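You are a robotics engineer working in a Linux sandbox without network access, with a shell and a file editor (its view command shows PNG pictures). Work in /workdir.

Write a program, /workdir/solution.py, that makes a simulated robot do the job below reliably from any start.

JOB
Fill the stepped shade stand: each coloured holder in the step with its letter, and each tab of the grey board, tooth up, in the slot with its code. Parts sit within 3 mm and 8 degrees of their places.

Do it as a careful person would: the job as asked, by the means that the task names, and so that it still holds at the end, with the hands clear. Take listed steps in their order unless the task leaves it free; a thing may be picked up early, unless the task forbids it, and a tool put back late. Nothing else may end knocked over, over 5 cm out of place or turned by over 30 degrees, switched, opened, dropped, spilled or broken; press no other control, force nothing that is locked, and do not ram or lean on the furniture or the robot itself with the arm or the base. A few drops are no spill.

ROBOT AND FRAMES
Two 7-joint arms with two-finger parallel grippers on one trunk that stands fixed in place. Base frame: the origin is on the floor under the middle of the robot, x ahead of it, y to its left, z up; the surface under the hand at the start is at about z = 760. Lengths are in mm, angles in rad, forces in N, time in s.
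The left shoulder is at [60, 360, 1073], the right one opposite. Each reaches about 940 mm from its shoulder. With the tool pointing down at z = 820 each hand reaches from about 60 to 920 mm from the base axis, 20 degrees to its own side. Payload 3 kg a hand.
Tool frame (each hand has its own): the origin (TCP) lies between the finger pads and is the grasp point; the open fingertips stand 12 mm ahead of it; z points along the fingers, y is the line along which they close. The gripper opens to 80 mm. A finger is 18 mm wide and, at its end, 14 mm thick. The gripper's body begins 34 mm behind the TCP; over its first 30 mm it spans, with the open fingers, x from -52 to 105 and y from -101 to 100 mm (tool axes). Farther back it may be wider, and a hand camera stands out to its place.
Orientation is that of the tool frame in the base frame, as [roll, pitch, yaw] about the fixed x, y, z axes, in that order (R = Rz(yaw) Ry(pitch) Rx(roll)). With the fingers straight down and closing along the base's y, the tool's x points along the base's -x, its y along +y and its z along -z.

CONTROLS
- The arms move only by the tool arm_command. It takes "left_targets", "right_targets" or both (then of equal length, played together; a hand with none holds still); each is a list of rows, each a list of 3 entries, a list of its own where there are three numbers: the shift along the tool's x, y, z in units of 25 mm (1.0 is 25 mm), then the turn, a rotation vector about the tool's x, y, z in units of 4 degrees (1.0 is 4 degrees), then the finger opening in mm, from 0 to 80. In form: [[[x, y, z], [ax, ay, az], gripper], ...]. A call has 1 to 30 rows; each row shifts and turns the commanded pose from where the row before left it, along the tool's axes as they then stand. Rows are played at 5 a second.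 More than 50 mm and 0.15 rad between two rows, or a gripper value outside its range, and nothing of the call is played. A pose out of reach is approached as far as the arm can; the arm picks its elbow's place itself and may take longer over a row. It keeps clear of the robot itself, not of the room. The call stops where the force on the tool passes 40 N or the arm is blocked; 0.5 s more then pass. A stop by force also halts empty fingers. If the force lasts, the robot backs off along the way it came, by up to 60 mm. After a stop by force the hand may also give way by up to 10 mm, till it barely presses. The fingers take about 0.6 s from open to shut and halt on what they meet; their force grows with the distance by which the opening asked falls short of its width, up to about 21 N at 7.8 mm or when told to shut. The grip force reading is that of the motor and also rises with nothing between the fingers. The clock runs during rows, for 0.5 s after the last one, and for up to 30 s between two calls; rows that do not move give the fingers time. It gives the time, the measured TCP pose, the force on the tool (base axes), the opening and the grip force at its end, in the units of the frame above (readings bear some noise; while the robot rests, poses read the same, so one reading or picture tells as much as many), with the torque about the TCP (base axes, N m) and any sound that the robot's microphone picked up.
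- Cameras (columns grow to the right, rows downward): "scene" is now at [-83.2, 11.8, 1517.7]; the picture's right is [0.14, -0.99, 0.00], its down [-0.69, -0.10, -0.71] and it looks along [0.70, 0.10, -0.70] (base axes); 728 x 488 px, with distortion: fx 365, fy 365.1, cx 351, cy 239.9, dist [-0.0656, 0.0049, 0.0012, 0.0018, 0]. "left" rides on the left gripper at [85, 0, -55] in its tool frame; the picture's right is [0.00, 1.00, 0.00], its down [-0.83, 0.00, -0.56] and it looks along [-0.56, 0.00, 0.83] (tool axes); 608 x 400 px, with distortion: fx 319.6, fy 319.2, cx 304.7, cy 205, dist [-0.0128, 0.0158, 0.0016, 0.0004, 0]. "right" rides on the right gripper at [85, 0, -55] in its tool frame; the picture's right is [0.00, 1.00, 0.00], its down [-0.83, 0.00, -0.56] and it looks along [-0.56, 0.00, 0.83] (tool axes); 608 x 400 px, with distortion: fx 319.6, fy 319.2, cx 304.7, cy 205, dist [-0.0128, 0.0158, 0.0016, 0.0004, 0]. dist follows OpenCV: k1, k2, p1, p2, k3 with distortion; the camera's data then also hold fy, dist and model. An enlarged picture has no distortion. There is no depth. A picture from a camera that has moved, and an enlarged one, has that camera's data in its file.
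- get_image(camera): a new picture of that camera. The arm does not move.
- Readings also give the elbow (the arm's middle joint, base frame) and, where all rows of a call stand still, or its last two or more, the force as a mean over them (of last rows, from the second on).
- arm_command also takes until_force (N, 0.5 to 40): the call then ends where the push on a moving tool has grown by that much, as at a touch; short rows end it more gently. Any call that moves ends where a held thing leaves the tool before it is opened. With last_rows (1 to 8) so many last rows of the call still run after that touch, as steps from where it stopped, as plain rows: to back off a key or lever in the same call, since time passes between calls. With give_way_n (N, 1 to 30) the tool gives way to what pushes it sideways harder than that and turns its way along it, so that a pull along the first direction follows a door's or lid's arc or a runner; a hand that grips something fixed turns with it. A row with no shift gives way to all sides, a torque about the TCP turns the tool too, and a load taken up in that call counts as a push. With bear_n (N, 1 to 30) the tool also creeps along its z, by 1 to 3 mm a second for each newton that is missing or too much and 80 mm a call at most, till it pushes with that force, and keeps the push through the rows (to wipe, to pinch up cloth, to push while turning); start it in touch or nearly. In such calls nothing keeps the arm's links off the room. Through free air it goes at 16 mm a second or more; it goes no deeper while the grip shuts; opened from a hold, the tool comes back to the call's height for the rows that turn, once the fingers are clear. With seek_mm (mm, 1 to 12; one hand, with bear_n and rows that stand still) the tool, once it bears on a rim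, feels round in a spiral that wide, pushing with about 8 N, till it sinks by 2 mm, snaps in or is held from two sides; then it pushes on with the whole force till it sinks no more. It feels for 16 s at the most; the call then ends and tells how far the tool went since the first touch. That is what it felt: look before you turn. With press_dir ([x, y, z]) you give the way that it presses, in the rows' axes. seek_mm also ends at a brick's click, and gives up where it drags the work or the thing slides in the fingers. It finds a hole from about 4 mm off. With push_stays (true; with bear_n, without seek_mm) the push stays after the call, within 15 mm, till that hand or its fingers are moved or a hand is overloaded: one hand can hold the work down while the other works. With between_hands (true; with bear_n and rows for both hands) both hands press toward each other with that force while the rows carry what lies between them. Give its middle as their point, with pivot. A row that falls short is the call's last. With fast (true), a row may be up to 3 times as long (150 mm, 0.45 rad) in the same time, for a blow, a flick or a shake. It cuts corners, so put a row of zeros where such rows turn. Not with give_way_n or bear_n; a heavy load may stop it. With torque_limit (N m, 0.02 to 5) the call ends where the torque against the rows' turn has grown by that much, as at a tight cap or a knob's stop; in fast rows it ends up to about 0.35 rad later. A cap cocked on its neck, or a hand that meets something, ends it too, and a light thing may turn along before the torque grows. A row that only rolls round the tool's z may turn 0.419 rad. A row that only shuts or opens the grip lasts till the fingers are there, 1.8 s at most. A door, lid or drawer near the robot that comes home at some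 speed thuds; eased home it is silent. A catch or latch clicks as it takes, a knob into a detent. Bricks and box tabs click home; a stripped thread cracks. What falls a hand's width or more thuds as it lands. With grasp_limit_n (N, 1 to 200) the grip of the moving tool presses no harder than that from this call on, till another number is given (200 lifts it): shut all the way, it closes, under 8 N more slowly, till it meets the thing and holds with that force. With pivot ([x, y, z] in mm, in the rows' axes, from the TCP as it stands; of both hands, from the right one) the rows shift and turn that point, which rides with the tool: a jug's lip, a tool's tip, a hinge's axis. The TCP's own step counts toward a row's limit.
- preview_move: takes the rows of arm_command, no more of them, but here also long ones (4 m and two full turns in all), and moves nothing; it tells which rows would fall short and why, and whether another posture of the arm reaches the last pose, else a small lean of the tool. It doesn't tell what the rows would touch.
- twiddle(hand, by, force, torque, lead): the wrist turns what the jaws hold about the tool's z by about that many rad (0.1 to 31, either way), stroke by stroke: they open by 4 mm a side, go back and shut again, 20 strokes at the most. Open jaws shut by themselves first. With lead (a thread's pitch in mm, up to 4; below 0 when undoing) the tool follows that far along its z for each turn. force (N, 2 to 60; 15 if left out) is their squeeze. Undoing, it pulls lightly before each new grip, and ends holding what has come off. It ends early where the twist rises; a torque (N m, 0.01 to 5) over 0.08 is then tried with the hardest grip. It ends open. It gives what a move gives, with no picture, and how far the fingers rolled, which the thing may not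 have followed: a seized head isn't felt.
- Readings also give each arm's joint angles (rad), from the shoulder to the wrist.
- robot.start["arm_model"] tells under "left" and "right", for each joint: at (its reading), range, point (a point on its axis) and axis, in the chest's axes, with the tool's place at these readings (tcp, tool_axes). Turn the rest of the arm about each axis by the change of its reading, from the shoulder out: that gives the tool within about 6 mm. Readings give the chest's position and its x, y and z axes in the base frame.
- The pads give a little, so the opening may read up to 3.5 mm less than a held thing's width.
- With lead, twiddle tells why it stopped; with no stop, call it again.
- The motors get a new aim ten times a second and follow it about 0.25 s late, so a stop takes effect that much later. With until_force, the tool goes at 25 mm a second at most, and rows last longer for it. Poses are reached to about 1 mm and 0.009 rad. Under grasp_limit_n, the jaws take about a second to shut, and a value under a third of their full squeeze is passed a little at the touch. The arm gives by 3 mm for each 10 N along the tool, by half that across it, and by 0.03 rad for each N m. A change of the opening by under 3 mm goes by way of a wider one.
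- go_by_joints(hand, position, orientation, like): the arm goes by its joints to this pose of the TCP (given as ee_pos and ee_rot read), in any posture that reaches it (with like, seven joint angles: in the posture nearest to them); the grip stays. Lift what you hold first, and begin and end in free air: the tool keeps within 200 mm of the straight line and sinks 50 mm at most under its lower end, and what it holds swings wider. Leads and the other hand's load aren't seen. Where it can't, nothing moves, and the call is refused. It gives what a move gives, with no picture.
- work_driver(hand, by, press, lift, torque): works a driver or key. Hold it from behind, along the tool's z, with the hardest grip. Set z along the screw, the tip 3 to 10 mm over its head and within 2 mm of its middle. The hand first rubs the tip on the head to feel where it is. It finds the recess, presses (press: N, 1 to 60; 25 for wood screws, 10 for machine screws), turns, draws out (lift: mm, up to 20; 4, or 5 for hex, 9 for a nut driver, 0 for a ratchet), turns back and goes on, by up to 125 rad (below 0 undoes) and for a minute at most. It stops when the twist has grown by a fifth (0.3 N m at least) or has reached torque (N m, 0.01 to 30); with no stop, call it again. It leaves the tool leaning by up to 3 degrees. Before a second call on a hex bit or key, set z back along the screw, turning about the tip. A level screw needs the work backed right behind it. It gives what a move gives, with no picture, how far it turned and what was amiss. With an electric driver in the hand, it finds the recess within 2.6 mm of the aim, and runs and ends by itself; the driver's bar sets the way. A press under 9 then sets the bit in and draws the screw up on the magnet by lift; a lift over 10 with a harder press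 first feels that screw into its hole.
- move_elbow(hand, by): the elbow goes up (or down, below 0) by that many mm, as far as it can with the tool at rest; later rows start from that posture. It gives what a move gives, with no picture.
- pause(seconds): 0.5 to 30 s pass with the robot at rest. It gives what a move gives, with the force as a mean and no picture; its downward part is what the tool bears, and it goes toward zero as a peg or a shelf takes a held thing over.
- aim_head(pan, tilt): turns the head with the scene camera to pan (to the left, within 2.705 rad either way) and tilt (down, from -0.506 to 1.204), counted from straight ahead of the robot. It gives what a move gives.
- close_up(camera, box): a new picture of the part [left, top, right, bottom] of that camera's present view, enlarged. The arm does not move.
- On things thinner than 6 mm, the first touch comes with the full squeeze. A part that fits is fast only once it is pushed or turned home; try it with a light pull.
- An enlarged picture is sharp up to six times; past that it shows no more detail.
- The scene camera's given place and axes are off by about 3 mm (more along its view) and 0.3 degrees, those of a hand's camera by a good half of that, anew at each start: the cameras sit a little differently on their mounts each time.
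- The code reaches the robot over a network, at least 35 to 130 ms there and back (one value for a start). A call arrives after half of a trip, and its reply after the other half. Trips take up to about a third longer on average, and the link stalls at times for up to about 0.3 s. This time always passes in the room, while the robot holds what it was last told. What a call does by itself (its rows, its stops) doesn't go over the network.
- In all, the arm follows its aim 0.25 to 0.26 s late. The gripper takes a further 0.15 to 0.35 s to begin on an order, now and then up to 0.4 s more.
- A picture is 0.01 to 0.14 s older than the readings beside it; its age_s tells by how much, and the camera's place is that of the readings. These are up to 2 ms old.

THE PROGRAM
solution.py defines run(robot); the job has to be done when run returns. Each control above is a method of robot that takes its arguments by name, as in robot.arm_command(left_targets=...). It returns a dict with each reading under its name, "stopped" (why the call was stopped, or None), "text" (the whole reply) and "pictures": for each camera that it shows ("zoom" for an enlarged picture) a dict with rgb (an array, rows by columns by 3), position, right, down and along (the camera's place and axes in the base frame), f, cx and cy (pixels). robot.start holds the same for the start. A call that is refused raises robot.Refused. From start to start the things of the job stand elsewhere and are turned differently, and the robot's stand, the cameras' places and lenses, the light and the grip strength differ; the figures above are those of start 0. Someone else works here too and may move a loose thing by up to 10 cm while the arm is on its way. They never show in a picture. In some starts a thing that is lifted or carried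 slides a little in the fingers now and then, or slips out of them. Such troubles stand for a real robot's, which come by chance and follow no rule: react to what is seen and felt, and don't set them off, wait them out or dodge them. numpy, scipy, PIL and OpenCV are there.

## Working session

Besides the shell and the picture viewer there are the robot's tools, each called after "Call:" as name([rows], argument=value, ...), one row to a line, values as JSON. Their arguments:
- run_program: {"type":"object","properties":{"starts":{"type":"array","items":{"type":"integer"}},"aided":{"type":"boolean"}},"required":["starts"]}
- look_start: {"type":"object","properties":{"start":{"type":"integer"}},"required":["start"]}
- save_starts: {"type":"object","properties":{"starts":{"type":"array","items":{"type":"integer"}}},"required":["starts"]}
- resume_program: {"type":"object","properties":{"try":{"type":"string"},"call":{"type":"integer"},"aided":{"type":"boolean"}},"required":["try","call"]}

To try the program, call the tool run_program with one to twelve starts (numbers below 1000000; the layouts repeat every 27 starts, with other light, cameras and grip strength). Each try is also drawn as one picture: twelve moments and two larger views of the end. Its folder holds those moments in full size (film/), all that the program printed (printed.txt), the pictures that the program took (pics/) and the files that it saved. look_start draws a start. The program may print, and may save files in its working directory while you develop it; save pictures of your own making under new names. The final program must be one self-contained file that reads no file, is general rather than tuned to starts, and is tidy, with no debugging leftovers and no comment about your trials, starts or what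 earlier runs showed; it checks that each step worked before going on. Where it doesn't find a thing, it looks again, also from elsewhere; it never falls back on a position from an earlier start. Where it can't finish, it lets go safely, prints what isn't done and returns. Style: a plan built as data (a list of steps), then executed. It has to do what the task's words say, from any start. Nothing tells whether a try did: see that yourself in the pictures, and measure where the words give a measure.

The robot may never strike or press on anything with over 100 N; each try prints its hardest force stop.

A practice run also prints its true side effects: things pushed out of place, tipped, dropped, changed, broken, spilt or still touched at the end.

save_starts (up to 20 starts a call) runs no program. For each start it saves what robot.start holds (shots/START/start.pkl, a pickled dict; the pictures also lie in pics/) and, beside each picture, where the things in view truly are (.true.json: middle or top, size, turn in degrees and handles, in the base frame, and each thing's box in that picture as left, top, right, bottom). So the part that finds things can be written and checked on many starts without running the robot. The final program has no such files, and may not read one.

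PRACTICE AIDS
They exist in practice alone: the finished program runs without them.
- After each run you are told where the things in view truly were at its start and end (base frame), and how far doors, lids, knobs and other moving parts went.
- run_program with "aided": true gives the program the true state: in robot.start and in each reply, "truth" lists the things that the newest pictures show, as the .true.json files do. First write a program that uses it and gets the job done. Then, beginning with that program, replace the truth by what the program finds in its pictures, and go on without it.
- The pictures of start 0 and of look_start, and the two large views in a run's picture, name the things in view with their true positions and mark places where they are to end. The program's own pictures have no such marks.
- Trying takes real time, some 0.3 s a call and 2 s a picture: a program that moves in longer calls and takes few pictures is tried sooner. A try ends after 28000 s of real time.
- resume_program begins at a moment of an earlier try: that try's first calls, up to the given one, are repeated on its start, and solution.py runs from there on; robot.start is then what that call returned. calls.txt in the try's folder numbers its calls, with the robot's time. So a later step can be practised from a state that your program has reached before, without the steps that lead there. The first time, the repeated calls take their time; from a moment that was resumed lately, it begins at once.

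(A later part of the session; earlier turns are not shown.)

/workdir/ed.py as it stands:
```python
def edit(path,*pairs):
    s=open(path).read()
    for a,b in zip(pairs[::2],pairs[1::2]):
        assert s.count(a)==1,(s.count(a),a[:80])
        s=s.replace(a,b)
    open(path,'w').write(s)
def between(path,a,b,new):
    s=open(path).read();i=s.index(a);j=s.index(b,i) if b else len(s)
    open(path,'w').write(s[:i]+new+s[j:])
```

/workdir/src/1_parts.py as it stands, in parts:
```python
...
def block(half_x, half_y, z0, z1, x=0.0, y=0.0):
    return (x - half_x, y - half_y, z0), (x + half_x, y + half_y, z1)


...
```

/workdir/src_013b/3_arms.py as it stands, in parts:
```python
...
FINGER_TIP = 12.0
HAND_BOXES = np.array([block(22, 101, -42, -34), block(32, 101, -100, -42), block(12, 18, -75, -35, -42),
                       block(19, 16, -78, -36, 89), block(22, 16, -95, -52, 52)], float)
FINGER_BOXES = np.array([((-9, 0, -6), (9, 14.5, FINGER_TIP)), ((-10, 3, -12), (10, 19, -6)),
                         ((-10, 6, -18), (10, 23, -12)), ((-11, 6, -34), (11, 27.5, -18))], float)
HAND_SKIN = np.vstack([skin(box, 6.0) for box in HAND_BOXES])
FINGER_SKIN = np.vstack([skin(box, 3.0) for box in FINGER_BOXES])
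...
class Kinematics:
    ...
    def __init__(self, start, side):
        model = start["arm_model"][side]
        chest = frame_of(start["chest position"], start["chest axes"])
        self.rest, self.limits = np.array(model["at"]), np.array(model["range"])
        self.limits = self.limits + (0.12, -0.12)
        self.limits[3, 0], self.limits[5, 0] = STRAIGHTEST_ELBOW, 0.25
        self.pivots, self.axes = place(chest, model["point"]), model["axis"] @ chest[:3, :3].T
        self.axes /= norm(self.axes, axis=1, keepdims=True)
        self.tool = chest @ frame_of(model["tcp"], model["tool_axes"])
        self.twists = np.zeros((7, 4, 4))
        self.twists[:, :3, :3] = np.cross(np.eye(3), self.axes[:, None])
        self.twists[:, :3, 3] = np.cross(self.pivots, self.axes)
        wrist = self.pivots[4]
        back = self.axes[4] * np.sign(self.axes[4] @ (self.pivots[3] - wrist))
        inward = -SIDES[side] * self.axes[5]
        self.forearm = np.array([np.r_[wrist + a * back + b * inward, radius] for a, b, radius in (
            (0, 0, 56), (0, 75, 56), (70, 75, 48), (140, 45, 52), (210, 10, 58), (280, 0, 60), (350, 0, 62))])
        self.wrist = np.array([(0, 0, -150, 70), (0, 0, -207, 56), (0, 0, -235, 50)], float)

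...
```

```bash
cd /workdir && sed -n 1,330p src/6_job.py
```

```text
# ---------------------------------------------------------------------------- what is where

class Desk:
    """What is known of the desk and the things on it."""

    def __init__(self):
        self.board, self.stand = Thing("the board", BOARD), Thing("the stand", STAND)
        self.holders = {letter: Holder(letter) for letter in LETTERS}
        self.tabs = {code: Tab(code) for code in CODES}
        self.parts = [*self.holders.values(), *self.tabs.values()]
        self.sockets = [Berth(self.board, shift(x, y), SOCKET_DEPTH) for x, y in SOCKETS]
        self.homes = {}
        for (letter, digit), tab in self.tabs.items():
            floor = shift(SLOT_X, SLOT_Y[digit], HOLDER_HEIGHT - SLOT_DEPTH)
            self.homes[tab] = Berth(self.holders[letter], floor, SLOT_DEPTH)
        self.chart = self.ground = None
        self.scans = []

    def on_board(self, points):
        return place(self.board.frame, points)

    def solids(self, without=None):
        return [(thing.frame, thing.shape.boxes) for thing in [self.board, self.stand, *self.parts]
                if thing.frame is not None and thing is not without]

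    def terrain(self, without=None):
        return Terrain(self.chart, self.ground, self.board.frame, self.solids(without))

    def draw_map(self):
        """Works out from the scans how high the clutter beside and behind the board stands."""
        points = np.vstack([place(view.frame, cloud) for view, cloud in self.scans])
        x, y, _ = place(inv(self.board.frame), points).T
        around = (x > -BOARD_HALF[0]) & ((x > BOARD_HALF[0]) | (abs(y) > BOARD_HALF[1]))
        chart = Chart(self.chart.xy.mean((0, 1)), 399, 621, 3.0)
        heights = clutter_heights(chart, points[around])
        self.ground = np.float32(DESK_Z + chart.value(heights, self.chart.xy, 0))
        note("map", np.save("heights.npy", heights))

    def at_home(self, part):
        return part.berth is not None and part.berth is self.homes[part]

    def waiting_tabs(self, letters=LETTERS):
        return [tab for code, tab in self.tabs.items() if code[0] in letters and not self.at_home(tab)]

    def free_sockets(self):
        return [socket for socket in self.sockets if all(tab.berth is not socket for tab in self.parts)]

    def note_place(self, part, frame):
        """Notes where a part has been seen, and what it sits in there."""
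        part.frame, part.berth = frame, None
        for berth in [self.homes[part]] + (self.free_sockets() if isinstance(part, Tab) else []):
            if berth.carrier.frame is not None and np.less(part.offset_from(berth.frame), part.tolerance).all():
                part.frame, part.berth = berth.frame, berth

    def relocate(self, thing, motion):
        """Notes that a thing has moved; the parts that sit in it have gone along."""
        thing.frame = motion @ thing.frame
        for part in self.parts:
            if part.berth and part.berth.carrier is thing:
                self.relocate(part, motion)

    @contextlib.contextmanager
    def supposing(self, berths):
        """Within the block, the given parts sit in the given berths."""
        truth = {part: (part.frame, part.berth) for part in berths}
        try:
            for part, berth in berths.items():
                part.frame, part.berth = berth.frame, berth
            yield
        finally:
            for part in berths:
                part.frame, part.berth = truth[part]

    def stops_for(self, part):
        """Free places where the part can be put down, to be taken up again in another way."""
        if isinstance(part, Tab):
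            return self.free_sockets()
        rests = [(12, np.eye(4)), (50, turn("x", 90)), (50, turn("x", -90))]
        frames = [shift(-52 if y else -70, y, height) @ turn("z", yaw) @ rest @ shift(*-HOLDER.centre)
                  for y in (0, -135, 135) for yaw in range(0, 360, 45) for height, rest in rests]
        terrain = self.terrain(part)
        return [Berth(self.board, frame, 0.0) for frame in frames
                if terrain.room(place(self.board.frame @ frame, HOLDER.skin), 6) > -1
                and place(frame, HOLDER.corners)[:, 0].min() > -BOARD_HALF[0] - 4]


# ---------------------------------------------------------------------------- moving and looking

class Lookout(Desk):
    """The robot at the desk: it moves one arm at a time through free air, and looks at things."""

    def __init__(self, robot):
        super().__init__()
        self.robot = robot
        self.arms = [Arm(robot, side) for side in SIDES]
        self.scene_lens = Lens(robot.start["pictures"]["scene"])
        self.scene_camera = camera_frame(robot.start["pictures"]["scene"])
        self.busy_arm = self.held = self.grip = None

    @staticmethod
    def parking_place(arm):
        side = SIDES[arm.side]
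        return shift(385, 450 * side, 940) @ turn("z", -45 * side) @ DOWN

    def travel(self, arm, goal, opening=None):
        """Takes an arm through free air to the goal; the other arm makes way first."""
        if self.busy_arm not in (None, arm):
            self.park()
        self.busy_arm = arm
        arm.raise_elbow()
        opening = arm.width if opening is None else opening
        carried = np.vstack([both_fingers(FINGER_SKIN, width) for width in (arm.width, opening)])
        if self.held:
            carried = np.vstack([carried, place(inv(self.grip.frame), self.held.shape.skin)])
        terrain = self.terrain(self.held)
        routes = [terrain.route(arm.model, [arm.aim, goal], carried)]
        for x, y in [(-60, 60)] if self.held else [(-190, 140), (-60, 60)]:
            if min(cost for _, cost in routes) > 90:
                hub = self.on_board((x, y * SIDES[arm.side], 0))
                hub[2] = max(DESK_Z + 130, min(arm.aim[2, 3], goal[2, 3]))
                turning = [shift(*hub - frame[:3, 3]) @ frame for frame in (arm.aim, goal)]
                routes.append(terrain.route(arm.model, [arm.aim, *turning, goal], carried))
                note("detour", np.array([cost for _, cost in routes]))
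        if not self.held:
            arm.opening = opening
        arm.move(min(routes, key=lambda route: route[1] + 2 * len(route[0]))[0], wait=1)

    def park(self):
        if self.busy_arm:
            self.travel(self.busy_arm, self.parking_place(self.busy_arm))
            self.busy_arm = None

    def overview(self, points=None):
        """A picture from the head, enlarged around the points if any are given."""
        self.park()
        box = self.scene_lens.box_around(self.scene_camera, points)
        picture = self.robot.close_up(camera="scene", box=box)["pictures"]["zoom"]
        return View(picture, self.scene_lens, camera_frame(picture))

    def desk_overview(self):
        return self.overview(self.on_board(corners_of(block(200, 400, 0, 200, 50))))

    def watch(self, target, offsets, points=None, arms=None, yaw=-45, subject=None):
        """A picture of the target from a hand's camera, taken from about one of the offsets."""
        terrain = self.terrain(subject)
        choices = []
        for arm, offset in itertools.product([self.busy_arm] if self.held else arms or self.arms, offsets):
            offset = self.board.frame[:3, :3] @ offset
            cost, tool = terrain.viewpoint(arm.model, target, offset, yaw * SIDES[arm.side])
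            choices.append((cost + 3 * (arm is not self.busy_arm), arm, tool))
        cost, arm, tool = min(choices, key=lambda choice: choice[0])
        if tool is None:
            raise Trouble("no hand can get to look there")
        note("watch", arm.side, target, cost, tool[:3, 3], heading(tool[:, 1]) - 90, np.degrees(np.arccos(-tool[2, 2])))
        self.travel(arm, tool, opening=80.0)
        return arm.look(points)

    def watch_from(self, arm, look, points=None):
        target, eye = np.multiply(look[:2], (1, SIDES[arm.side], 1))
        return self.watch(self.on_board(target), [eye - target], points, [arm], look[2])

    def scan(self, view):
        """Measures the depths in the view just taken, by two more pictures from close by."""
        arm, terrain, others = self.busy_arm, self.terrain(), []
        middle = arm.aim
        for axis in view.frame[:3, :2].T:
            tools = np.array([shift(*step * axis) @ middle for step in (BASELINE, -BASELINE)])
            costs = terrain.strain(arm.model, tools, (80, 80), spare=4) - tools[:, 2, 3] / BASELINE
            if np.isinf(costs).all():
                return
            arm.move([tools[costs.argmin()]], wait=1)
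            others.append(arm.look())
        self.scans.append((view, surface_points(view, others)))

    def for_seeing(self, thing, view):
        """The view, told which other things may hide the thing."""
        view = copy.copy(view)
        view.solids = view.solids + self.solids(thing)
        return view

    def check_carrier(self, thing, view, reach=3.0):
        """Brings the board, or the stand with its holders, up to date; tells if the view shows it."""
        fit = refit_level(thing.shape, thing.frame, self.for_seeing(thing, view), reach)
        note("carrier", thing, fit.support, thing.middle(fit.frame) - thing.middle(), heading((inv(thing.frame) @ fit.frame)[:, 0]))
        if fit.support > 0.55:
            self.relocate(thing if thing is self.board else self.stand, fit.frame @ inv(thing.frame))
        return fit.support > 0.55

    def search_carriers(self):
        """Finds the board and the stand anew, after one of them was not where it had been."""
        for eye in ((-90, 0, 260), (-120, 90, 240), (-120, -90, 240)):
            view = self.watch(self.stand.middle(), [eye])
            if all([self.check_carrier(thing, view, reach=15) for thing in (self.stand, self.board)]):
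                return
        raise Trouble("the stand is nowhere to be seen")

    def inspect(self, part):
        """Has a close look at a part where it is thought to be, and finds it anew if it is not there."""
        if part.frame is not None:
            view = self.watch(part.middle(), part.viewing_offsets, part.surroundings(), subject=part)
            if isinstance(part, Holder) and self.at_home(part):
                self.check_carrier(self.stand, view, reach=6)
            part.sighting = self.for_seeing(part, view)
            fit = part.refit(part.frame, part.sighting)
            note("inspect", part, fit.support, part.middle(fit.frame) - part.middle(), np.degrees(rotation_of(inv(part.frame) @ fit.frame)))
            if fit.support > part.least_support:
                return self.note_place(part, fit.frame)
        last, part.frame, part.berth = part.frame, None, None
        search = self.search_holder if isinstance(part, Holder) else self.search_tab
        self.note_place(part, search(part, last))

    def search_views(self):
        """Ever new sets of pictures of the desk, first from the head and then from the hands."""
        if all(self.holders[letter].berth is None for letter in LETTERS):
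            yield [view for view, _ in self.scans]
        yield [self.desk_overview()]
        for arm in self.arms:
            yield [self.watch_from(arm, look) for look in SURVEY[1:]]

    def resting_guesses(self, view, x, y, yaw):
        """Where a holder may rest that a view shows at (x, y), taken to lie on the desk."""
        guesses = [(x, y, DESK_Z + 3, yaw)]
        for _, z in STEPS:
            ground = self.stand.frame[2, 3] + z + 3
            spot = view.eye + ((x, y, DESK_Z + 18) - view.eye) * (1 - (ground - DESK_Z) / (view.eye[2] - DESK_Z - 18))
            if norm((spot - self.stand.middle())[:2]) < 85:
                guesses.append((*spot[:2], ground, yaw))
        return guesses

    def search_holder(self, holder, last):
        chart = Chart(self.on_board((50, 0, 0)), 220, 460, 3.0)
        hints = [] if last is None else [(1, *holder.middle(last)[:2], heading(last[:, 0]))]
        spotted = (guess for views in self.search_views() for guess in guess_holder(holder.code, views, chart))
        for merit, x, y, yaw in itertools.islice(itertools.chain(hints, spotted), 6):
            spot = np.array([x, y, DESK_Z + 18])
            note("guess", holder, merit, spot)
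            for eye in ((-60, 0, 190), (-30, 110, 170), (-30, -110, 170)):
                try:
                    view = self.watch(spot, [eye], spot + corners_of(block(70, 70, 0, 0)))
                except Trouble:
                    continue
                closer = guess_holder(holder.code, [view], Chart(spot, 130, 130, 3.0))
                if not closer:
                    break
                holder.sighting = self.for_seeing(holder, view)
                guesses = self.resting_guesses(view, *closer[0][1:]) + [(x, y, DESK_Z + 3, yaw)]
                fit = fit_holder(holder.code, guesses, holder.sighting)
                note("search", holder, fit.support, holder.middle(fit.frame), np.degrees(rotation_of(fit.frame)))
                if fit.support > holder.least_support:
                    return fit.frame
        raise Trouble(f"{holder} is nowhere to be seen")

    def search_tab(self, tab, last):
        raise Trouble(f"{tab} is nowhere to be seen")


# ---------------------------------------------------------------------------- handling

HOVER = 45.0

# Where a part is tried, one after another, relative to where its berth is seen.
NUDGES = [(0, 0), (0, 0), (1.5, 0), (-1.5, 0), (0, 1.8), (0, -1.8), (3, 0), (-3, 0), (0, 3.6), (0, -3.6)]

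Leg = namedtuple("Leg", "arm grip berth")


class Handler(Lookout):
    """Takes parts up and puts them down."""

    def legs_to(self, part, goal):
        """The cheapest series of legs that takes the part to the berth; empty if there is none."""
        terrain = self.terrain(part)
        frames, _, taking, leaving, dislike = map(np.array, zip(*part.grips))
        dislike = 6 + np.concatenate([dislike + 0.5 * (arm is not self.busy_arm) for arm in self.arms])

        def strains(frame, openings):
            return np.concatenate([terrain.strain(arm.model, frame @ frames, openings) for arm in self.arms])

        berths = [goal]
        departures = [strains(part.levelled(), taking) + dislike]
        arrivals = [strains(raised(goal.frame, part.drop), leaving)]
        if np.isinf(departures[0]).all() or np.isinf(arrivals[0]).all():
            return []
        if np.isinf(departures[0] + arrivals[0]).all():
            berths = self.stops_for(part) + berths
            at_stops = [strains(stop.frame, taking) for stop in berths[:-1]]
            departures, arrivals = departures + [strain + dislike for strain in at_stops], at_stops + arrivals
        costs = np.array(departures)[:, None] + np.array(arrivals)[None]
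        chain = cheapest_chain(np.pad(costs.min(2), ((0, 1), (1, 0)), constant_values=np.inf))
        choices = [divmod(costs[a, b - 1].argmin(), len(frames)) for a, b in zip(chain, chain[1:])]
        return [Leg(self.arms[arm], part.grips[grip], berths[b - 1]) for (arm, grip), b in zip(choices, chain[1:])]

    def holds(self, arm):
        return -0.5 - 0.3 * min(self.grip.width, 10) < arm.width - self.grip.width < 1.5

    def check_hold(self, arm):
        if not self.holds(arm):
            raise Trouble(f"{self.held} is not properly between the fingers")

    def confirm(self, part, view):
        """Whether the view from over a part shows it where it was; its frame is made more exact."""
        if isinstance(part, Tab) and part.berth:
            return self.check_carrier(part.berth.carrier, view)
        view = self.for_seeing(part, view)
        fit = part.refit(part.frame, view, reach=3)
        note("hover", part, fit.support, part.middle(fit.frame) - part.middle(), np.degrees(rotation_of(inv(part.frame) @ fit.frame)))
        if fit.support < 0.5 or np.greater(part.offset_from(fit.frame), (5, 9)).any():
            return False
        part.frame = fit_shape(part.shape, fit.frame, [view, part.sighting], HOLDER_DOUBT).frame
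        note("both", part, part.middle(), np.degrees(rotation_of(part.frame)))
        return True

    def pick(self, arm, part, grip):
        """Takes the part up; tells whether it was still there."""
        self.travel(arm, raised(part.levelled() @ grip.frame, HOVER), grip.taking)
        if not self.confirm(part, arm.look(part.surroundings(margin=15))):
            return False
        tool = part.levelled() @ grip.frame
        arm.move([arm.aim_for(tool)], pace=5, until_force=6)
        arm.settle(tool, within=1.0)
        arm.set_fingers(0.0)
        x, _, z = place(inv(tool), arm.pose[:3, 3])
        self.held, self.grip, part.berth = part, grip._replace(frame=grip.frame @ shift(x, 0, z)), None
        note("gripped", part, arm.width, x, z, arm.force)
        self.check_hold(arm)
        arm.move([raised(arm.aim, height) for height in (4, 9, 16, 28, HOVER)])
        self.check_hold(arm)
        return True

    def line_up(self, arm, berth):
```

```bash
cd /workdir && sed -n 331,600p src/6_job.py; cat build.py; cat fake.py
```

```text
        """Goes over the berth and sees how the part sits in the fingers; tells if the berth is there."""
        part = self.held
        self.travel(arm, raised(berth.frame @ self.grip.frame, berth.depth + 10))
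        self.check_hold(arm)
        part.frame = arm.pose @ inv(self.grip.frame)
        view = arm.look(np.vstack([part.surroundings(), part.surroundings(raised(part.frame, -30))]))
        fit = part.refit_held(part.frame, self.for_seeing(part, view))
        note("held", part, arm.width, fit.support, part.middle(fit.frame) - part.middle(), np.degrees(rotation_of(inv(part.frame) @ fit.frame)))
        if fit.support > 0.5:
            part.frame = fit.frame
            self.grip = self.grip._replace(frame=inv(fit.frame) @ arm.pose)
        return not berth.depth or self.check_carrier(berth.carrier, view)

    def enter(self, arm, berth, nudge):
        """Lowers the part into the berth; tells if it went in, and lifts it off the rim if not."""
        part = self.held
        goal = berth.frame @ shift(*nudge) @ self.grip.frame
        fingers = place(goal, both_fingers(FINGER_SKIN, self.grip.leaving))
        drop = max(part.drop if berth.depth else 1.0, 2.0 - self.terrain(part).room(fingers, 1))
        above = max(berth.depth, drop) + 2.5
        arm.settle(raised(goal, above), inv(self.grip.frame)[:3, 3])
        note("settled", drop, (arm.pose @ inv(self.grip.frame) - raised(berth.frame, above))[:3, 3])
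        stopped = arm.play([raised(arm.aim, drop - (arm.pose - goal)[2, 3])], pace=2.5, until_force=4)
        note("entered", bool(stopped), (arm.pose @ inv(self.grip.frame) - berth.frame)[:3, 3], arm.force, arm.width)
        self.check_hold(arm)
        if stopped and berth.depth and (arm.pose - goal)[2, 3] > max(drop + 1, berth.depth - 1.5):
            arm.move([raised(arm.aim, 8)])
            return False
        return True

    def put(self, arm, berth):
        part = self.held
        for nudge in NUDGES:
            if not self.line_up(arm, berth):
                self.search_carriers()
            elif self.enter(arm, berth, nudge):
                self.let_go(arm)
                part.frame, part.berth = berth.frame, berth
                return
        raise Trouble(f"{part} does not go in")

    def let_go(self, arm):
        part, self.held = self.held, None
        part.frame = arm.pose @ inv(self.grip.frame)
        arm.set_fingers(max(self.grip.leaving, arm.width + 5))
        arm.move([raised(arm.aim, height) for height in (5, 12, 25, HOVER)])

    def carry(self, part, leg):
        """Takes the part along one leg; if that fails, it is put back where it came from."""
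        origin = part.berth or Berth(self.board, inv(self.board.frame) @ part.frame, 0.0)
        note("leg", part, leg.arm.side, leg.grip.frame[:3, 3], leg.grip.frame[:3, 2], leg.grip.width, leg.berth.local[:3, 3])
        try:
            if self.pick(leg.arm, part, leg.grip):
                self.put(leg.arm, leg.berth)
        except Trouble as trouble:
            print(f"{part}: {trouble}")
            note("TROUBLE", part, trouble)
            part.mishaps += 1
            self.back_out(leg.arm, origin)
        self.inspect(part)

    def back_out(self, arm, origin):
        """Frees the hand after something went wrong."""
        if self.held and self.holds(arm):
            with contextlib.suppress(Trouble):
                return self.put(arm, origin)
        if self.held:
            if arm.width > 1.5:
                arm.play([raised(arm.aim, DESK_Z + FINGER_TIP - arm.pose[2, 3])], pace=5, until_force=3)
            self.let_go(arm)
        else:
            arm.move([raised(arm.aim, HOVER)])

    def bring(self, part, berth):
        """Takes a part to a berth, in as many legs as that needs, and sees that it is there."""
        if part.frame is None:
            self.inspect(part)
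        for _ in range(5):
            if part.berth is berth:
                return
            legs = self.legs_to(part, berth)
            if not legs:
                part.mishaps += 1
                raise Trouble(f"no hand has room to take {part} to its place")
            self.carry(part, legs[0])
        if part.berth is not berth:
            raise Trouble(f"{part} does not stay in its place")


# ---------------------------------------------------------------------------- the job

UNMAPPED_HEIGHT = 240.0

# Looks in the board's frame, for the left arm and mirrored for the right: (target, eye, tool yaw).
SURVEY = [((0, 380, 60), (-230, 520, 330), -30), ((50, 250, 70), (-230, 250, 330), 0),
          ((80, 270, 80), (-40, 110, 340), 40), ((120, 270, 60), (120, 110, 340), 60),
          ((160, 90, 40), (130, 270, 340), -80)]
CALIBRATION = [((32, 0, 22), (150, 30, 230), -165), ((32, 0, 22), (32, 10, 260), -100),
               ((32, 0, 22), (10, 120, 230), -80), ((32, 0, 22), (-90, 0, 230), 0)]


class Job(Handler):
    """The steps that get the job done."""

    def clear_view(self):
        """Takes both arms to the side, keeping their height until they are off the desk."""
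        for arm in self.arms:
            goal = self.parking_place(arm)
            arm.move([raised(goal, max(0.0, arm.pose[2, 3] - goal[2, 3])), goal])

    def find_board(self):
        for guess in guess_board(self.overview()):
            view = self.overview(place(guess, 1.3 * BOARD_WITH_STAND.corners))
            fit = fit_board(guess, view)
            if fit.support > 0.5:
                self.board.frame = self.stand.frame = fit.frame
                self.scene_lens.white = board_white(view, fit.frame)
                self.chart = Chart(self.on_board((60, 0, 0)), 400, 620, 1.0)
                over_desk = place(inv(fit.frame), self.chart.at(DESK_Z))[..., 0] > -BOARD_HALF[0] - 30
                self.ground = np.float32(DESK_Z + over_desk * UNMAPPED_HEIGHT)
                return
        raise Trouble("the stand is not in view")

    def map_desk(self):
        for arm, look in itertools.product(self.arms, SURVEY):
            self.scan(self.watch_from(arm, look))
        if len(self.scans) < 2 * len(SURVEY) - 1:
            raise Trouble("the desk has not been seen well enough")
        from_afar = self.board.frame
        fit = max((refit_board(from_afar, view) for view, _ in self.scans[2::5]), key=lambda fit: fit.support)
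        note("near", fit.support, (fit.frame - from_afar)[:3, 3])
        if fit.support > 0.5:
            self.board.frame = self.stand.frame = fit.frame
            self.scene_lens.seat = inv(self.scene_camera) @ fit.frame @ inv(from_afar) @ self.scene_camera
        self.draw_map()

    def calibrate_cameras(self):
        stand = self.on_board(corners_of(block(62, 120, 20, 20, 32)))
        views = [self.watch_from(arm, look, stand) for arm in self.arms[::-1] for look in CALIBRATION]
        board = self.board.frame = self.stand.frame = calibrate(self.board.frame, views)
        for view in views:
            view.lens.white = board_white(view, board)
        letters = step_letters(views[-1], board, views[-1].lens.white)
        if letters is None:
            raise Trouble("the letters of the steps are not clear")
        for letter, (x, z) in zip(letters, STEPS):
            self.homes[self.holders[letter]] = Berth(self.stand, shift(x, 0, z), POCKET_DEPTH)
        note("board", board[:3, 3], heading(board[:, 0]), letters)
        self.draw_map()

    def read_tabs(self):
        frames, matches = np.array([socket.frame for socket in self.sockets]), []
        for group in np.split(frames, 2):
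            points = place_all(group, corners_of(block(8, 10, 0, TAB_LENGTH))).reshape(-1, 3)
            view = self.watch(points.mean(0), [(-150, 0, 160), (150, 0, 160)], points)
            matches += [code_matches(frame, view, view.lens.white) for frame in group]
        matches = np.array(matches)
        sockets, codes = linear_sum_assignment(-matches)
        note("codes", [CODES[k] for k in codes], matches[sockets, codes], (matches.argmax(1) == codes).all())
        if matches[sockets, codes].min() < 0.4:
            raise Trouble("the codes of the tabs are not clear")
        for socket, code in zip(self.sockets, codes):
            self.note_place(self.tabs[CODES[code]], socket.frame)

    def find_holder(self, letter):
        self.inspect(self.holders[letter])

    def seat_holder(self, letter):
        self.bring(self.holders[letter], self.homes[self.holders[letter]])

    def urgency(self, tab):
        """Tabs that are held by their edges go first, while there is room beside them."""
        legs = [] if tab.frame is None else self.legs_to(tab, self.homes[tab])
        if not legs:
            return (-tab.mishaps - 1,)
        first, last = legs[0], legs[-1]
        return -tab.mishaps, last.grip.width, first.grip.width, -len(legs), first.arm is self.busy_arm

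    def insert_tab(self, letter):
        """Puts one more tab into the holder."""
        if self.at_home(self.holders[letter]) and self.waiting_tabs(letter):
            tab = max(self.waiting_tabs(letter), key=self.urgency)
            self.bring(tab, self.homes[tab])

    def has_way_home(self, tab, socket):
        """Whether the tab can be fetched from the socket once the rows before its own are full."""
        earlier = {other: self.homes[other] for other in self.waiting_tabs(LETTERS[:LETTERS.index(tab.code[0])])
                   if self.at_home(self.holders[other.code[0]])}
        with self.supposing({**earlier, tab: socket}):
            return bool(self.legs_to(tab, self.homes[tab]))

    def free_tabs(self):
        """Moves each tab that full rows would box in to a socket that stays within reach."""
        for tab in self.waiting_tabs():
            if tab.berth and self.at_home(self.holders[tab.code[0]]) and not self.has_way_home(tab, tab.berth):
                for socket in sorted(self.free_sockets(), key=lambda socket: socket.local[0, 3]):
                    if len(self.legs_to(tab, socket)) == 1 and self.has_way_home(tab, socket):
                        self.bring(tab, socket)
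                        break


Step = namedtuple("Step", "title action arguments needed")


def filling(letter):
    return [Step(f"put a tab into holder {letter}", Job.insert_tab, (letter,), False) for _ in SLOT_Y]


PLAN = [
    Step("clear the view", Job.clear_view, (), True),
    Step("find the stand", Job.find_board, (), True),
    Step("map the desk", Job.map_desk, (), True),
    Step("calibrate the hand cameras", Job.calibrate_cameras, (), True),
    Step("read the tabs", Job.read_tabs, (), True),
    *[Step(f"find holder {letter}", Job.find_holder, (letter,), False) for letter in LETTERS],
    *[Step(f"seat holder {letter}", Job.seat_holder, (letter,), False) for letter in LETTERS],
    *filling("A"),
    Step("free the tabs that would be boxed in", Job.free_tabs, (), False),
    *filling("B"),
    *filling("C"),
    Step("clear the hands", Job.park, (), False),
]
ATTEMPTS = 3


def attempt(job, step):
    for _ in range(ATTEMPTS):
        try:
            step.action(job, *step.arguments)
            return True
        except (Trouble, job.robot.Refused) as trouble:
            print(f"{step.title}: {trouble}")
            note("TROUBLE", step.title, trouble)
    return False


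def run(robot):
    job = Job(robot)
    for step in PLAN:
        note("STEP", step.title)
        if not attempt(job, step) and step.needed:
            break
    undone = [part.name for part in job.parts if not job.at_home(part)]
    print("Not in place: " + ", ".join(undone) if undone else "All holders and tabs are in their places.")
import sys,glob,re,pickle,numpy as np
mode=sys.argv[1]
parts=sorted(glob.glob('src/[0-9]*.py'))
text=''.join(open(p).read() for p in parts)
for extra in sys.argv[2:]: text+='\n\n'+open(extra).read()
if mode=='dev':
    st=pickle.load(open('shots/0/start.pkl','rb'))
    base={k:st[k] for k in ('arm_model','chest position','chest axes')}
    text+='\n_BASE=%r\n'%pickle.dumps(base)+open('dev.py').read()
else:
    text=''.join(l for l in text.splitlines(True) if not re.match(r'\s*note\(',l)).rstrip()+'\n'
open('solution.py','w').write(text)
print(len(text.splitlines()),'lines')
# kinematic stand-in for planner tests
exec(open('off.py').read())
import os
def note(*a):
    if VERB: print('    ',' '.join(str(np.round(np.asarray(x,float),1).tolist()) if isinstance(x,(np.ndarray,float,np.floating)) else str(x) for x in a))
VERB=False
class FR:
    Refused=KeyError
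def truth(s):
    T={}
    for c in ('scene','left','right'):
        for t in json.load(open(f'shots/{s}/pics/000_{c}.true.json'))['things']: T[(t['name'],str(t.get('centre')))]=t
    return list(T.values())
def make(s,hm=None):
    r=FR();r.start=pickle.load(open(f'shots/{s}/start.pkl','rb'));T=truth(s)
    j=Job(r);B=j.board.frame=j.stand.frame=true_board({'truth':T});j.chart=Chart(place(B,(60,0,0)),400,620,1.0)
    x,y,_=np.moveaxis(place(inv(B),j.chart.at(760)),-1,0);g=np.zeros(x.shape,np.float32)
    for cx,cy,rr,h in [(48,-353,41,245),(156,-271,52,140),(167,-122,26,66),(147,-155,24,100),(171,-163,9,115),(258,-41,60,70)]: g[np.hypot(x-cx,y-cy)<rr]=h
    if hm!='ideal':
        L=np.load(f'exp/pts{(0,9,18,26)[s%4] if hm is None else hm}.npy');ch=Chart(place(B,(60,0,0)),399,621,3.0);x,y,_=L.T
        g=np.float32(ch.value(clutter_heights(ch,place(B,L[(x>-100)&((x>100)|(abs(y)>205))])),j.chart.xy,0))
    j.ground=g+760
    for l,(x,z) in zip('ABC',STEPS): j.homes[j.holders[l]]=Berth(j.stand,shift(x,0,z),6.)
    for c,f in zip('C3 A1 B4 B2 C4 A2 A3 C2 B1 C1 A4 B3'.split(),j.sockets): j.note_place(j.tabs[c],f.frame)
    j.H=[t for t in T if t['name']=='tab holder']
    return j
def show(legs):
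    o=''
    for a,g,b in legs:
        ln=np.degrees(np.arcsin(g.frame[1,2] if g.width!=9.6 else g.frame[0,2]));o+=(a.side[0] if g.width!=9.6 else a.side[0].upper())+(f'{ln:+.0f}' if abs(ln)>1 else '')+(f'@{g.frame[1,3]:.0f}' if abs(g.frame[1,3])>1 else '')
    return o
if __name__=='__main__':
  for s in map(int,sys.argv[1:]):
    j=make(s,os.environ.get('HM'));t=time.time()
    H=sorted(j.H,key=lambda h:h['centre'][1]);H=[H[0],H[2],H[1]]
    out=[]
    for flip in (0,180):
      for l,h in zip('ABC',H): j.holders[l].frame=shift(*h['centre'])@turn('z',h['yaw']+90+flip)@turn('y',h['tilt'] if h['tilt']>30 else 0)@shift(0,0,-12)
      def do(p,b=None):
        legs=j.legs_to(p,b or j.homes[p]) if not (os.environ.get('TABS') and isinstance(p,Holder)) else [];o=show(legs) or 'FAIL'
        if legs: j.busy_arm=legs[-1][0]
        j.note_place(p,(b or j.homes[p]).frame);out.append(p.code+':'+o+(str(b.local[:2,3]) if b else ''))
      j.bring=do
      for p in j.holders.values(): do(p)
      out.append('|')
    for l in 'ABC':
        for _ in range(4): do(max([t for c,t in j.tabs.items() if c[0]==l and not j.at_home(t)],key=j.urgency))
        if l=='A': j.free_tabs()
    print(s,j.board.frame[:2,3],' '.join(out),round(time.time()-t),flush=True)
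```

```bash
cd /workdir && cat dev.py off.py t34.py t35.py t36.py t37.py; ls runs; ls exp
```

```text
# ---- development wrapper
import pickle as _pk, time as _tm
class _Spy:
    def __init__(s, robot):
        s._r = robot; s.Refused = robot.Refused; s.start = dict(robot.start); s.n = 0; s.t = s.start.get('t'); s.truth = s.start.get('truth')
        if 'arm_model' not in s.start or 'left' not in s.start.get('pictures', {}):
            base = _pk.loads(_BASE)
            for k in base:
                if k == 'pictures' or k not in s.start: s.start[k] = base[k]
        s.f = open('log.pkl', 'wb'); s._keep('start', {}, s.start)
    def _keep(s, name, kw, r):
        r = dict(r)
        if r.get('pictures'):
            r['pictures'] = {k: dict(p, rgb=cv2.imencode('.png', p['rgb'])[1]) for k, p in r['pictures'].items()}
        _pk.dump((name, kw, r), s.f); s.f.flush()
    def __getattr__(s, name):
        def call(**kw):
            s.n += 1
            try:
                r = getattr(s._r, name)(**kw)
            except s.Refused as e:
                s._keep(name, kw, {'refused': str(e)}); raise
            s._keep(name, kw, r); s.t = r.get('t', s.t); s.reply = r
            return r
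        return call
_run = run
_DEV = None
def note(*a):
    line = ' '.join(str(np.round(np.asarray(x, float), 2).tolist()) if isinstance(x, (np.ndarray, float, np.floating)) else str(x) for x in a)
    with open('notes.txt', 'a') as f: f.write(f'[{_DEV.n} t{_DEV.t}] {line}\n')
def run(robot):
    global _DEV
    _DEV = _Spy(robot)
    t = _tm.process_time(); w = _tm.time()
    try:
        _run(_DEV)
    finally:
        note('END cpu', _tm.process_time() - t, 'wall', _tm.time() - w)
import pickle,json,time,glob,lg,sys
exec(''.join(open(p).read() for p in sorted(glob.glob('src/[0-9]*.py'))))
def note(*a): pass
np.set_printoptions(suppress=True,precision=2,linewidth=170)
def views_of(d):
    L=lg.load(d);st=L[0][2]
    lens={k:Lens(st['pictures'][k]) for k in ('scene','left','right')}
    V={k:[] for k in lens};last=st;A={}
    for i,(n,kw,r) in enumerate(L):
        if 'left_ee_pos' in r: last=r
        if n=='close_up' and 'pictures' in r:
            k=kw['camera'];sol=[];P=None
            if k!='scene':
                P=shift(*last[k+'_ee_pos']);P[:3,:3]=Rotation.from_euler('xyz',last[k+'_ee_rot']).as_matrix();sol=[(P,gripper_boxes(last[k+'_gripper_width'])[len(HAND_BOXES):])]
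            v=View(r['pictures']['zoom'],lens[k],camera_frame(r['pictures']['zoom']) if P is None else P@CAMERA_MOUNT,sol);v.tool=P;v.call=i;v.truth=r.get('truth');V[k].append(v);A[i]=v
    V['all']=A
    return st,lens,V
def true_board(st):
    tabs=np.array([t['centre'] for t in st['truth'] if t['name']=='sample tab']);c=(tabs.min(0)+tabs.max(0))/2-[34,0,28]
    return shift(c[0],c[1],766)
def overlay(v,*pairs,k=2):
    im=cv2.resize(v.rgb,None,fx=k,fy=k,interpolation=cv2.INTER_CUBIC).clip(0,255).astype(np.uint8)
    for (shape,frame),col in zip(pairs,[(0,255,0),(255,0,255),(0,255,255)]*9):
        _,px,_=v.edge_points(shape,frame)
        for p in px: cv2.circle(im,tuple(int(round(x)) for x in (p+.5)*k-.5),1,col,-1)
    return im
exec(open('fake.py').read().split("if __name__=='__main__':\n  for s")[0])
def setup(s,flip=0,hm=None):
    j=make(s,hm);H=sorted(j.H,key=lambda h:h['centre'][1]);H=[H[0],H[2],H[1]]
    for l,h in zip('ABC',H): j.holders[l].frame=shift(*h['centre'])@turn('z',h['yaw']+90+flip)@turn('y',h['tilt'] if h['tilt']>30 else 0)@shift(0,0,-12)
    return j
def top(j,k=0.9,x0=290,y0=40,extra=()):
    T=j.terrain();u,v=np.meshgrid(np.arange(608),np.arange(400));B=j.board.frame
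    h=j.chart.value(T.heights[0],place(B,np.dstack([(x0-v/k),(y0-u/k),0*u])),760)-760
    im=cv2.applyColorMap(np.uint8(np.clip(h*1.1+15,0,255)),cv2.COLORMAP_TURBO)[:,:,::-1].copy();im[h<1]=0
    for P in extra:
        for p in place(inv(B),P): cv2.circle(im,(int((y0-p[1])*k),int((x0-p[0])*k)),0,(255,255,255))
    return im
if __name__=='__main__':
    S=[6,7,23,26,17,9,18,21];ims=[]
    for s in S:
        j=setup(s);ims.append(top(j));print(s,j.board.frame[:2,3],[(place(inv(j.board.frame),h['centre']).round().tolist(),h['yaw'],h['tilt']) for h in j.H])
    lg.montage('v/a.png',ims,3,0.66,S)
exec(open('t34.py').read().split("if __name__=='__main__':\n    S=")[0])
from collections import Counter
def rough(level):
    out=[]
    for off,flip,skew,lean,roll,depth in itertools.product((-44,-33,-20,0,20,33,44),(-90,90),spread(45,15),spread(45,15),(-25,-12,0,12,25),(6,)):
        R=turn('z',skew)@turn('x',lean)@turn('y',roll)@turn('z',flip)@DOWN
        w=24/np.cos(np.radians(skew))+18*abs(np.tan(np.radians(skew)))+14+8*abs(roll)/25
        if w>80: continue
        tips=place(R,[(x,y,12) for x in (-9,9) for y in (-12,12)])
        rise=-max(tips[:2:1,2].min() if 0 else tips[[0,2],2].min(),tips[[1,3],2].min())-depth
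        out.append((level@shift(0,off,12+rise)@R,w,(off,flip,skew,lean,roll)))
    return out
for s in map(int,sys.argv[2:]):
    j=setup(s,hm=None if sys.argv[1]=='st' else sys.argv[1]);h=j.holders['C' if s==9 else 'A']
    if s==9:
        h=min(j.holders.values(),key=lambda h:-h.middle()[0])
    ax=h.frame[:3,1];level=shift(*h.middle())@turn('z',heading(ax)-90)
    T=j.terrain(h);G=rough(level);t=time.time()
    for a in j.arms:
        st=np.concatenate([T.strain(a.model,np.array([g[0] for g in G[k:k+300]]),[g[1] for g in G[k:k+300]]) for k in range(0,len(G),300)])
        ok=[(round(x+(abs(g[2][2])+abs(g[2][4]))/10,1),[int(v) for v in g[2]]) for g,x in zip(G,st) if x<99]
        print(s,a.side,len(ok),'of',len(G),sorted(ok)[:5],round(time.time()-t))
exec(open('t34.py').read().split("if __name__=='__main__':\n    S=")[0])
def touches(level,top):
    out=[]
    for off,yaw,lx,ly in itertools.product((-42,-25,0,25,42),range(0,360,15),(-45,-30,-15,0,15,30,45),(-30,-15,0,15,30)):
        R=turn('z',yaw)@turn('x',ly)@turn('y',lx)@DOWN
        tips=place(R,[(x,y,12) for x in (-9,9) for y in (-14,14)]);low=tips[tips[:,2]<tips[:,2].min()+1].mean(0)
        out.append((level@shift(0,off,top)@shift(*-low)@R,0,(off,yaw,lx,ly)))
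    return out
for s in map(int,sys.argv[2:]):
    j=setup(s,hm=None if sys.argv[1]=='st' else sys.argv[1]);h=j.holders['C' if s==9 else 'A']
    if s==9:
        h=min(j.holders.values(),key=lambda h:-h.middle()[0])
    ax=h.frame[:3,1];level=shift(*h.middle())@turn('z',heading(ax)-90)
    T=j.terrain(h);G=touches(level,place(h.frame,HOLDER.corners)[:,2].max()-h.middle()[2]);t=time.time()
    for a in j.arms:
        st=np.concatenate([T.strain(a.model,np.array([g[0] for g in G[k:k+300]]),[g[1] for g in G[k:k+300]]) for k in range(0,len(G),300)])
        ok=[(float(round(x+(abs(g[2][2])+abs(g[2][3]))/20,1)),[int(v) for v in g[2]]) for g,x in zip(G,st) if x<99]
        print(s,a.side,len(ok),'of',len(G),sorted(ok)[:5],round(time.time()-t))
exec(open('off.py').read())
L=lg.load('runs/016_start5');st,lens,V=views_of('runs/016_start5')
ims=[]
K=Kinematics(st,'left')
def model(v,P):
    im=np.ascontiguousarray(np.clip(v.rgb*1.5,0,255).astype(np.uint8))
    for b in list(HAND_BOXES)+list(globals().get('EXTRA',[])):
        cv2.polylines(im,[cv2.convexHull(np.int32(v.project(place(P,corners_of(b)))))],True,(0,255,0),1)
    for s in K.wrist:
        c=place(P,s[:3]);cv2.circle(im,tuple(np.int32(v.project(c)).tolist()),int(s[3]*v.pixels_per_mm(c)),(255,0,255),1)
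    return im
for v in V['right']:
    r=[x for n,k,x in L[:v.call] if 'left_ee_pos' in x][-1];P=shift(*r['left_ee_pos']);P[:3,:3]=Rotation.from_euler('xyz',r['left_ee_rot']).as_matrix()
    ims.append(model(v,P));print(v.eye,v.focal)
lg.montage('v/a.png',ims,2,1.0,[-135,-90,-45,0,45,90])
002_start1
004_start0
005_start0
006_start0
007_start0
008_start0
009_start0
010_start0
011_start1
011_start15
011_start18
011_start5
011_start6
011_start7
011_start8
011_start9
012_start0
012_start2
012_start25
012_start8
013_start0
013_start12
013_start21
013_start3
014_start0
014_start18
014_start26
014_start9
015_start100
015_start105
015_start110
015_start116
016_start5
013_start0.pkl
013_start12.pkl
013_start21.pkl
013_start3.pkl
014_start0.pkl
014_start18.pkl
014_start26.pkl
014_start9.pkl
H0.npy
H18.npy
H26.npy
H9.npy
e1.py
e2.py
e3.py
e4.py
hull.py
pts0.npy
pts18.npy
pts26.npy
pts9.npy
st0.pkl
st18.pkl
st26.pkl
st9.pkl
```

```bash
cd /workdir && export OMP_NUM_THREADS=1 && python3 t37.py && cat exp/e4.py
```

```text
[ 428.19 -284.49 1025.73] 468.2
[ 428.19 -284.49 1025.73] 484.5
[ 428.19 -284.49 1025.73] 468.2
[ 428.19 -284.49 1025.73] 484.5
[ 428.19 -284.49 1025.73] 468.2
[ 428.19 -284.49 1025.73] 484.5
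def portraits(job):
    left, right = job.arms
    job.robot.aim_head(pan=0.0, tilt=0.6)
    camera = camera_frame(job.robot.get_image(camera="scene")["pictures"]["scene"])
    eye = aimed(np.array([430, -260, 1040.0]), np.array([430, 200, 1040.0]))
    tool = shift(430, -190, 1060) @ turn("x", 52) @ turn("z", 90) @ DOWN
    right.play([raised(right.aim, 120), tool])
    for yaw in (-135, -90, -45, 0, 45, 90):
        goal = shift(430, 200, 950) @ turn("z", yaw) @ DOWN
        left.play([blend(left.aim, goal, 0.5), goal], wait=2)
        right.look(place(goal, corners_of(block(100, 100, -300, 20))))
        job.robot.close_up(camera="scene", box=job.scene_lens.box_around(camera, place(goal, corners_of(block(100, 100, -300, 20)))))
PLAN = PLAN[:1] + [Step("portraits", portraits, (), True)]
```

View /workdir/v/a.png

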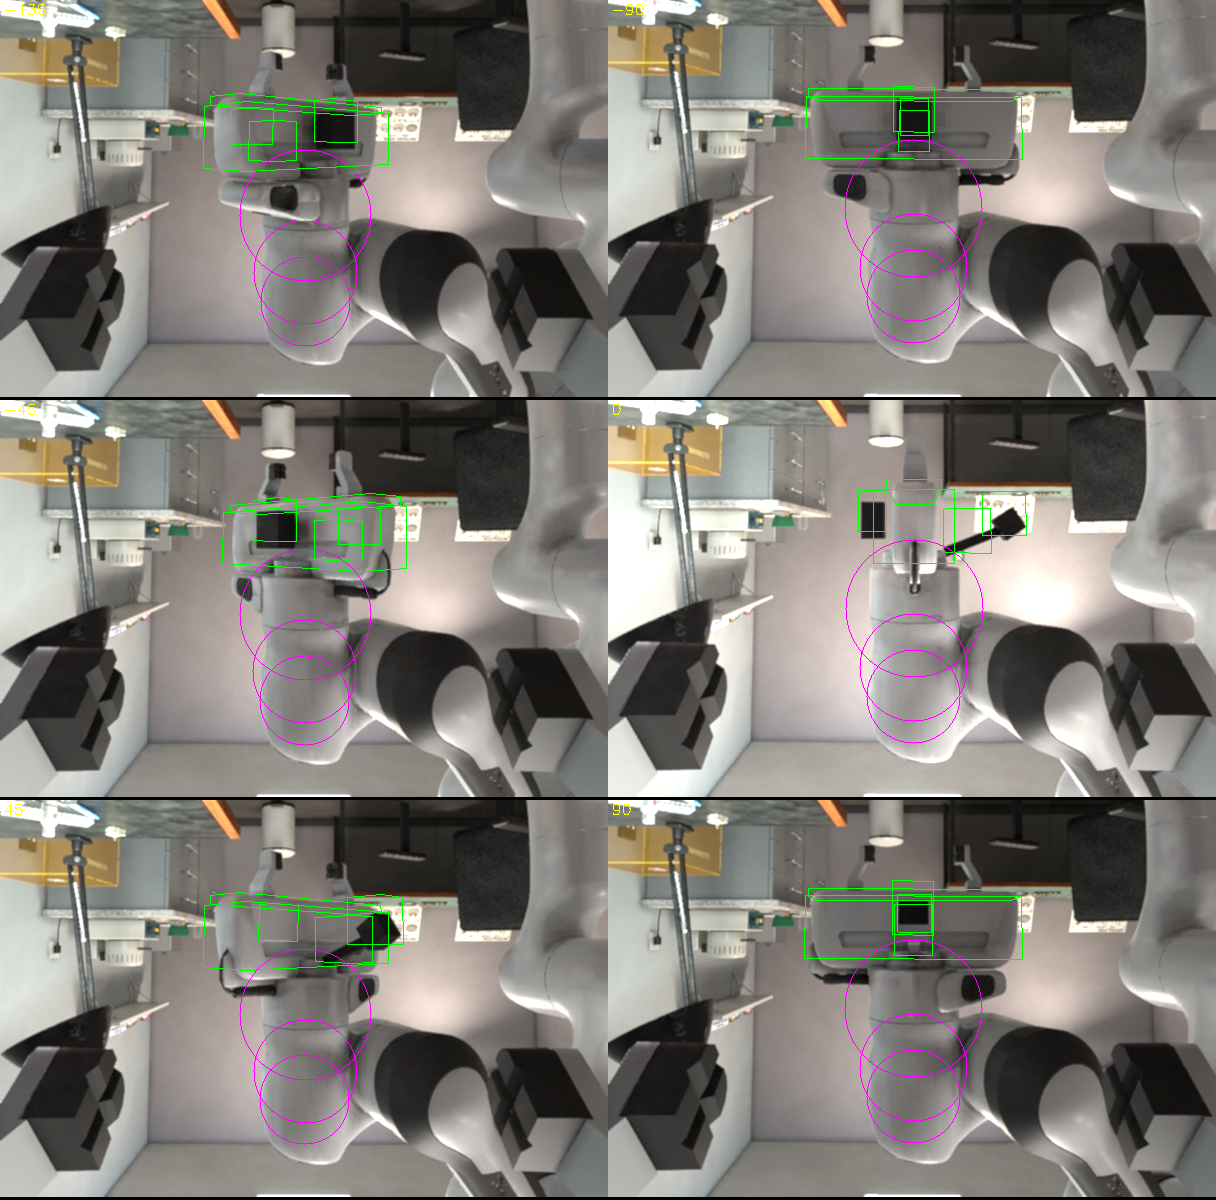

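```bash
cd /workdir && export OMP_NUM_THREADS=1 && cp -r src src_016 && python3 - <<'E'
from ed import *
edit('src/3_arms.py','''HAND_BOXES = np.array([block(22, 101, -42, -34), block(32, 101, -100, -42), block(12, 18, -75, -35, -42),
                       block(19, 16, -78, -36, 89), block(22, 16, -95, -52, 52)], float)
''','''HAND_BOXES = np.array([
    block(23, 101, -100, -34), block(31, 40, -108, -70), block(12, 18, -75, -35, -42),  # body
    block(19, 16, -78, -36, 89), block(22, 10, -98, -62, 52),  # camera and its bracket
    block(25, 46, -146, -108, 0, 46), block(10, 52, -128, -100, 0, -52)], float)  # handle, cable
''',
'''self.wrist = np.array([(0, 0, -150, 70), (0, 0, -207, 56), (0, 0, -235, 50)], float)''',
'''self.wrist = np.array([(0, 0, -130, 51), (0, 0, -165, 49), (0, 0, -207, 53), (0, 0, -235, 50)], float)''')
E
python3 t37.py >/dev/null; timeout 560 python3 fake.py 6 7 18 23 26 9 17 21 11
```

```text
6 [690.  10.] A:FAIL B:l@-20 C:l | A:FAIL B:l@20 C:l | A4:R+8 A3:r+8 A1:l A2:l B3:R+8 B1:r B2:l-8 B4:l C1:R-15r+15 C2:r+8 C3:l-8 C4:l-8 25
7 [740. -90.] A:FAIL B:l-30 C:r+15 | A:FAIL B:l-30@20 C:r | A4:R+8 A3:r+8 A1:l-8 A2:l-8 C1:R+8[  8. 142.] B2:R+15 B4:R+15 B3:R+15r+15 B1:r C1:r+15 C4:l-15R+15 C2:r+15 C3:l-8r+15 32
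18 [690.  60.] A:FAIL B:r@-37 C:l | A:FAIL B:l-15 C:l | A4:R+8 A3:r+8 A1:l A2:l C1:L+8[  8. 142.] B3:R+8 B1:l-8 B2:l-8 B4:l C1:l C3:l-8 C2:l-15 C4:l 23
23 [740.  60.] A:r@-37 B:l@37 C:l-30@-20 | A:r@37l@20 B:l@-37 C:l@20 | A4:R+8 A3:r+8 A1:l A2:l C1:R+8[   8. -108.] B3:R+15 B1:L+15 B2:l-8 B4:l C1:r+8L+23 C2:l-22 C4:lL+15 C3:l-15 42
26 [690.  10.] A:FAIL B:l@-20 C:l | A:FAIL B:l C:l-15 | A4:R+8 A3:r+8 A1:l A2:l B3:R+8 B1:r B2:l-8 B4:l C1:R-15r+15 C2:r+8 C3:l-8 C4:l-8 22
9 [640. -40.] A:r-45@37l@20 B:l C:FAIL | A:r+45@-37l@-20 B:l C:FAIL | A4:L+23 A1:l A2:l A3:r C1:R[  8. 142.] B3:R B1:r B4:r B2:l-8 C1:l C3:l-8 C4:l C2:r 59
17 [740. 110.] A:l-45@37l@37 B:l+15 C:l | A:l+45@-37l+15 B:l C:l-15@20 | A4:R+15 A1:l A2:l A3:l+7 C1:L+15[  8. 142.] B3:R+23 B1:l-8 B2:l-8 B4:l C1:l C2:l-15 C3:l-8 C4:l-8 37
21 [690.  60.] A:r+15@-37 B:l-15 C:l+15 | A:r-45@20l@20 B:l C:l@37 | A4:L+15 A1:l A2:l A3:r C1:L+15[  8. 142.] B3:R+15 B1:r+15 B2:l-8 B4:l C1:l C2:l+7 C3:l-8 C4:l 39
11 [690.  60.] A:l-30@37l B:l-15@20 C:l | A:l+30@-37l B:l+15@-20 C:l | A4:R+8 A3:r+8 A1:l A2:l C1:L+8[  8. 142.] B3:R+8 B1:l-8 B2:l-8 B4:l C1:l C3:l-8 C2:l-15 C4:l 73
```

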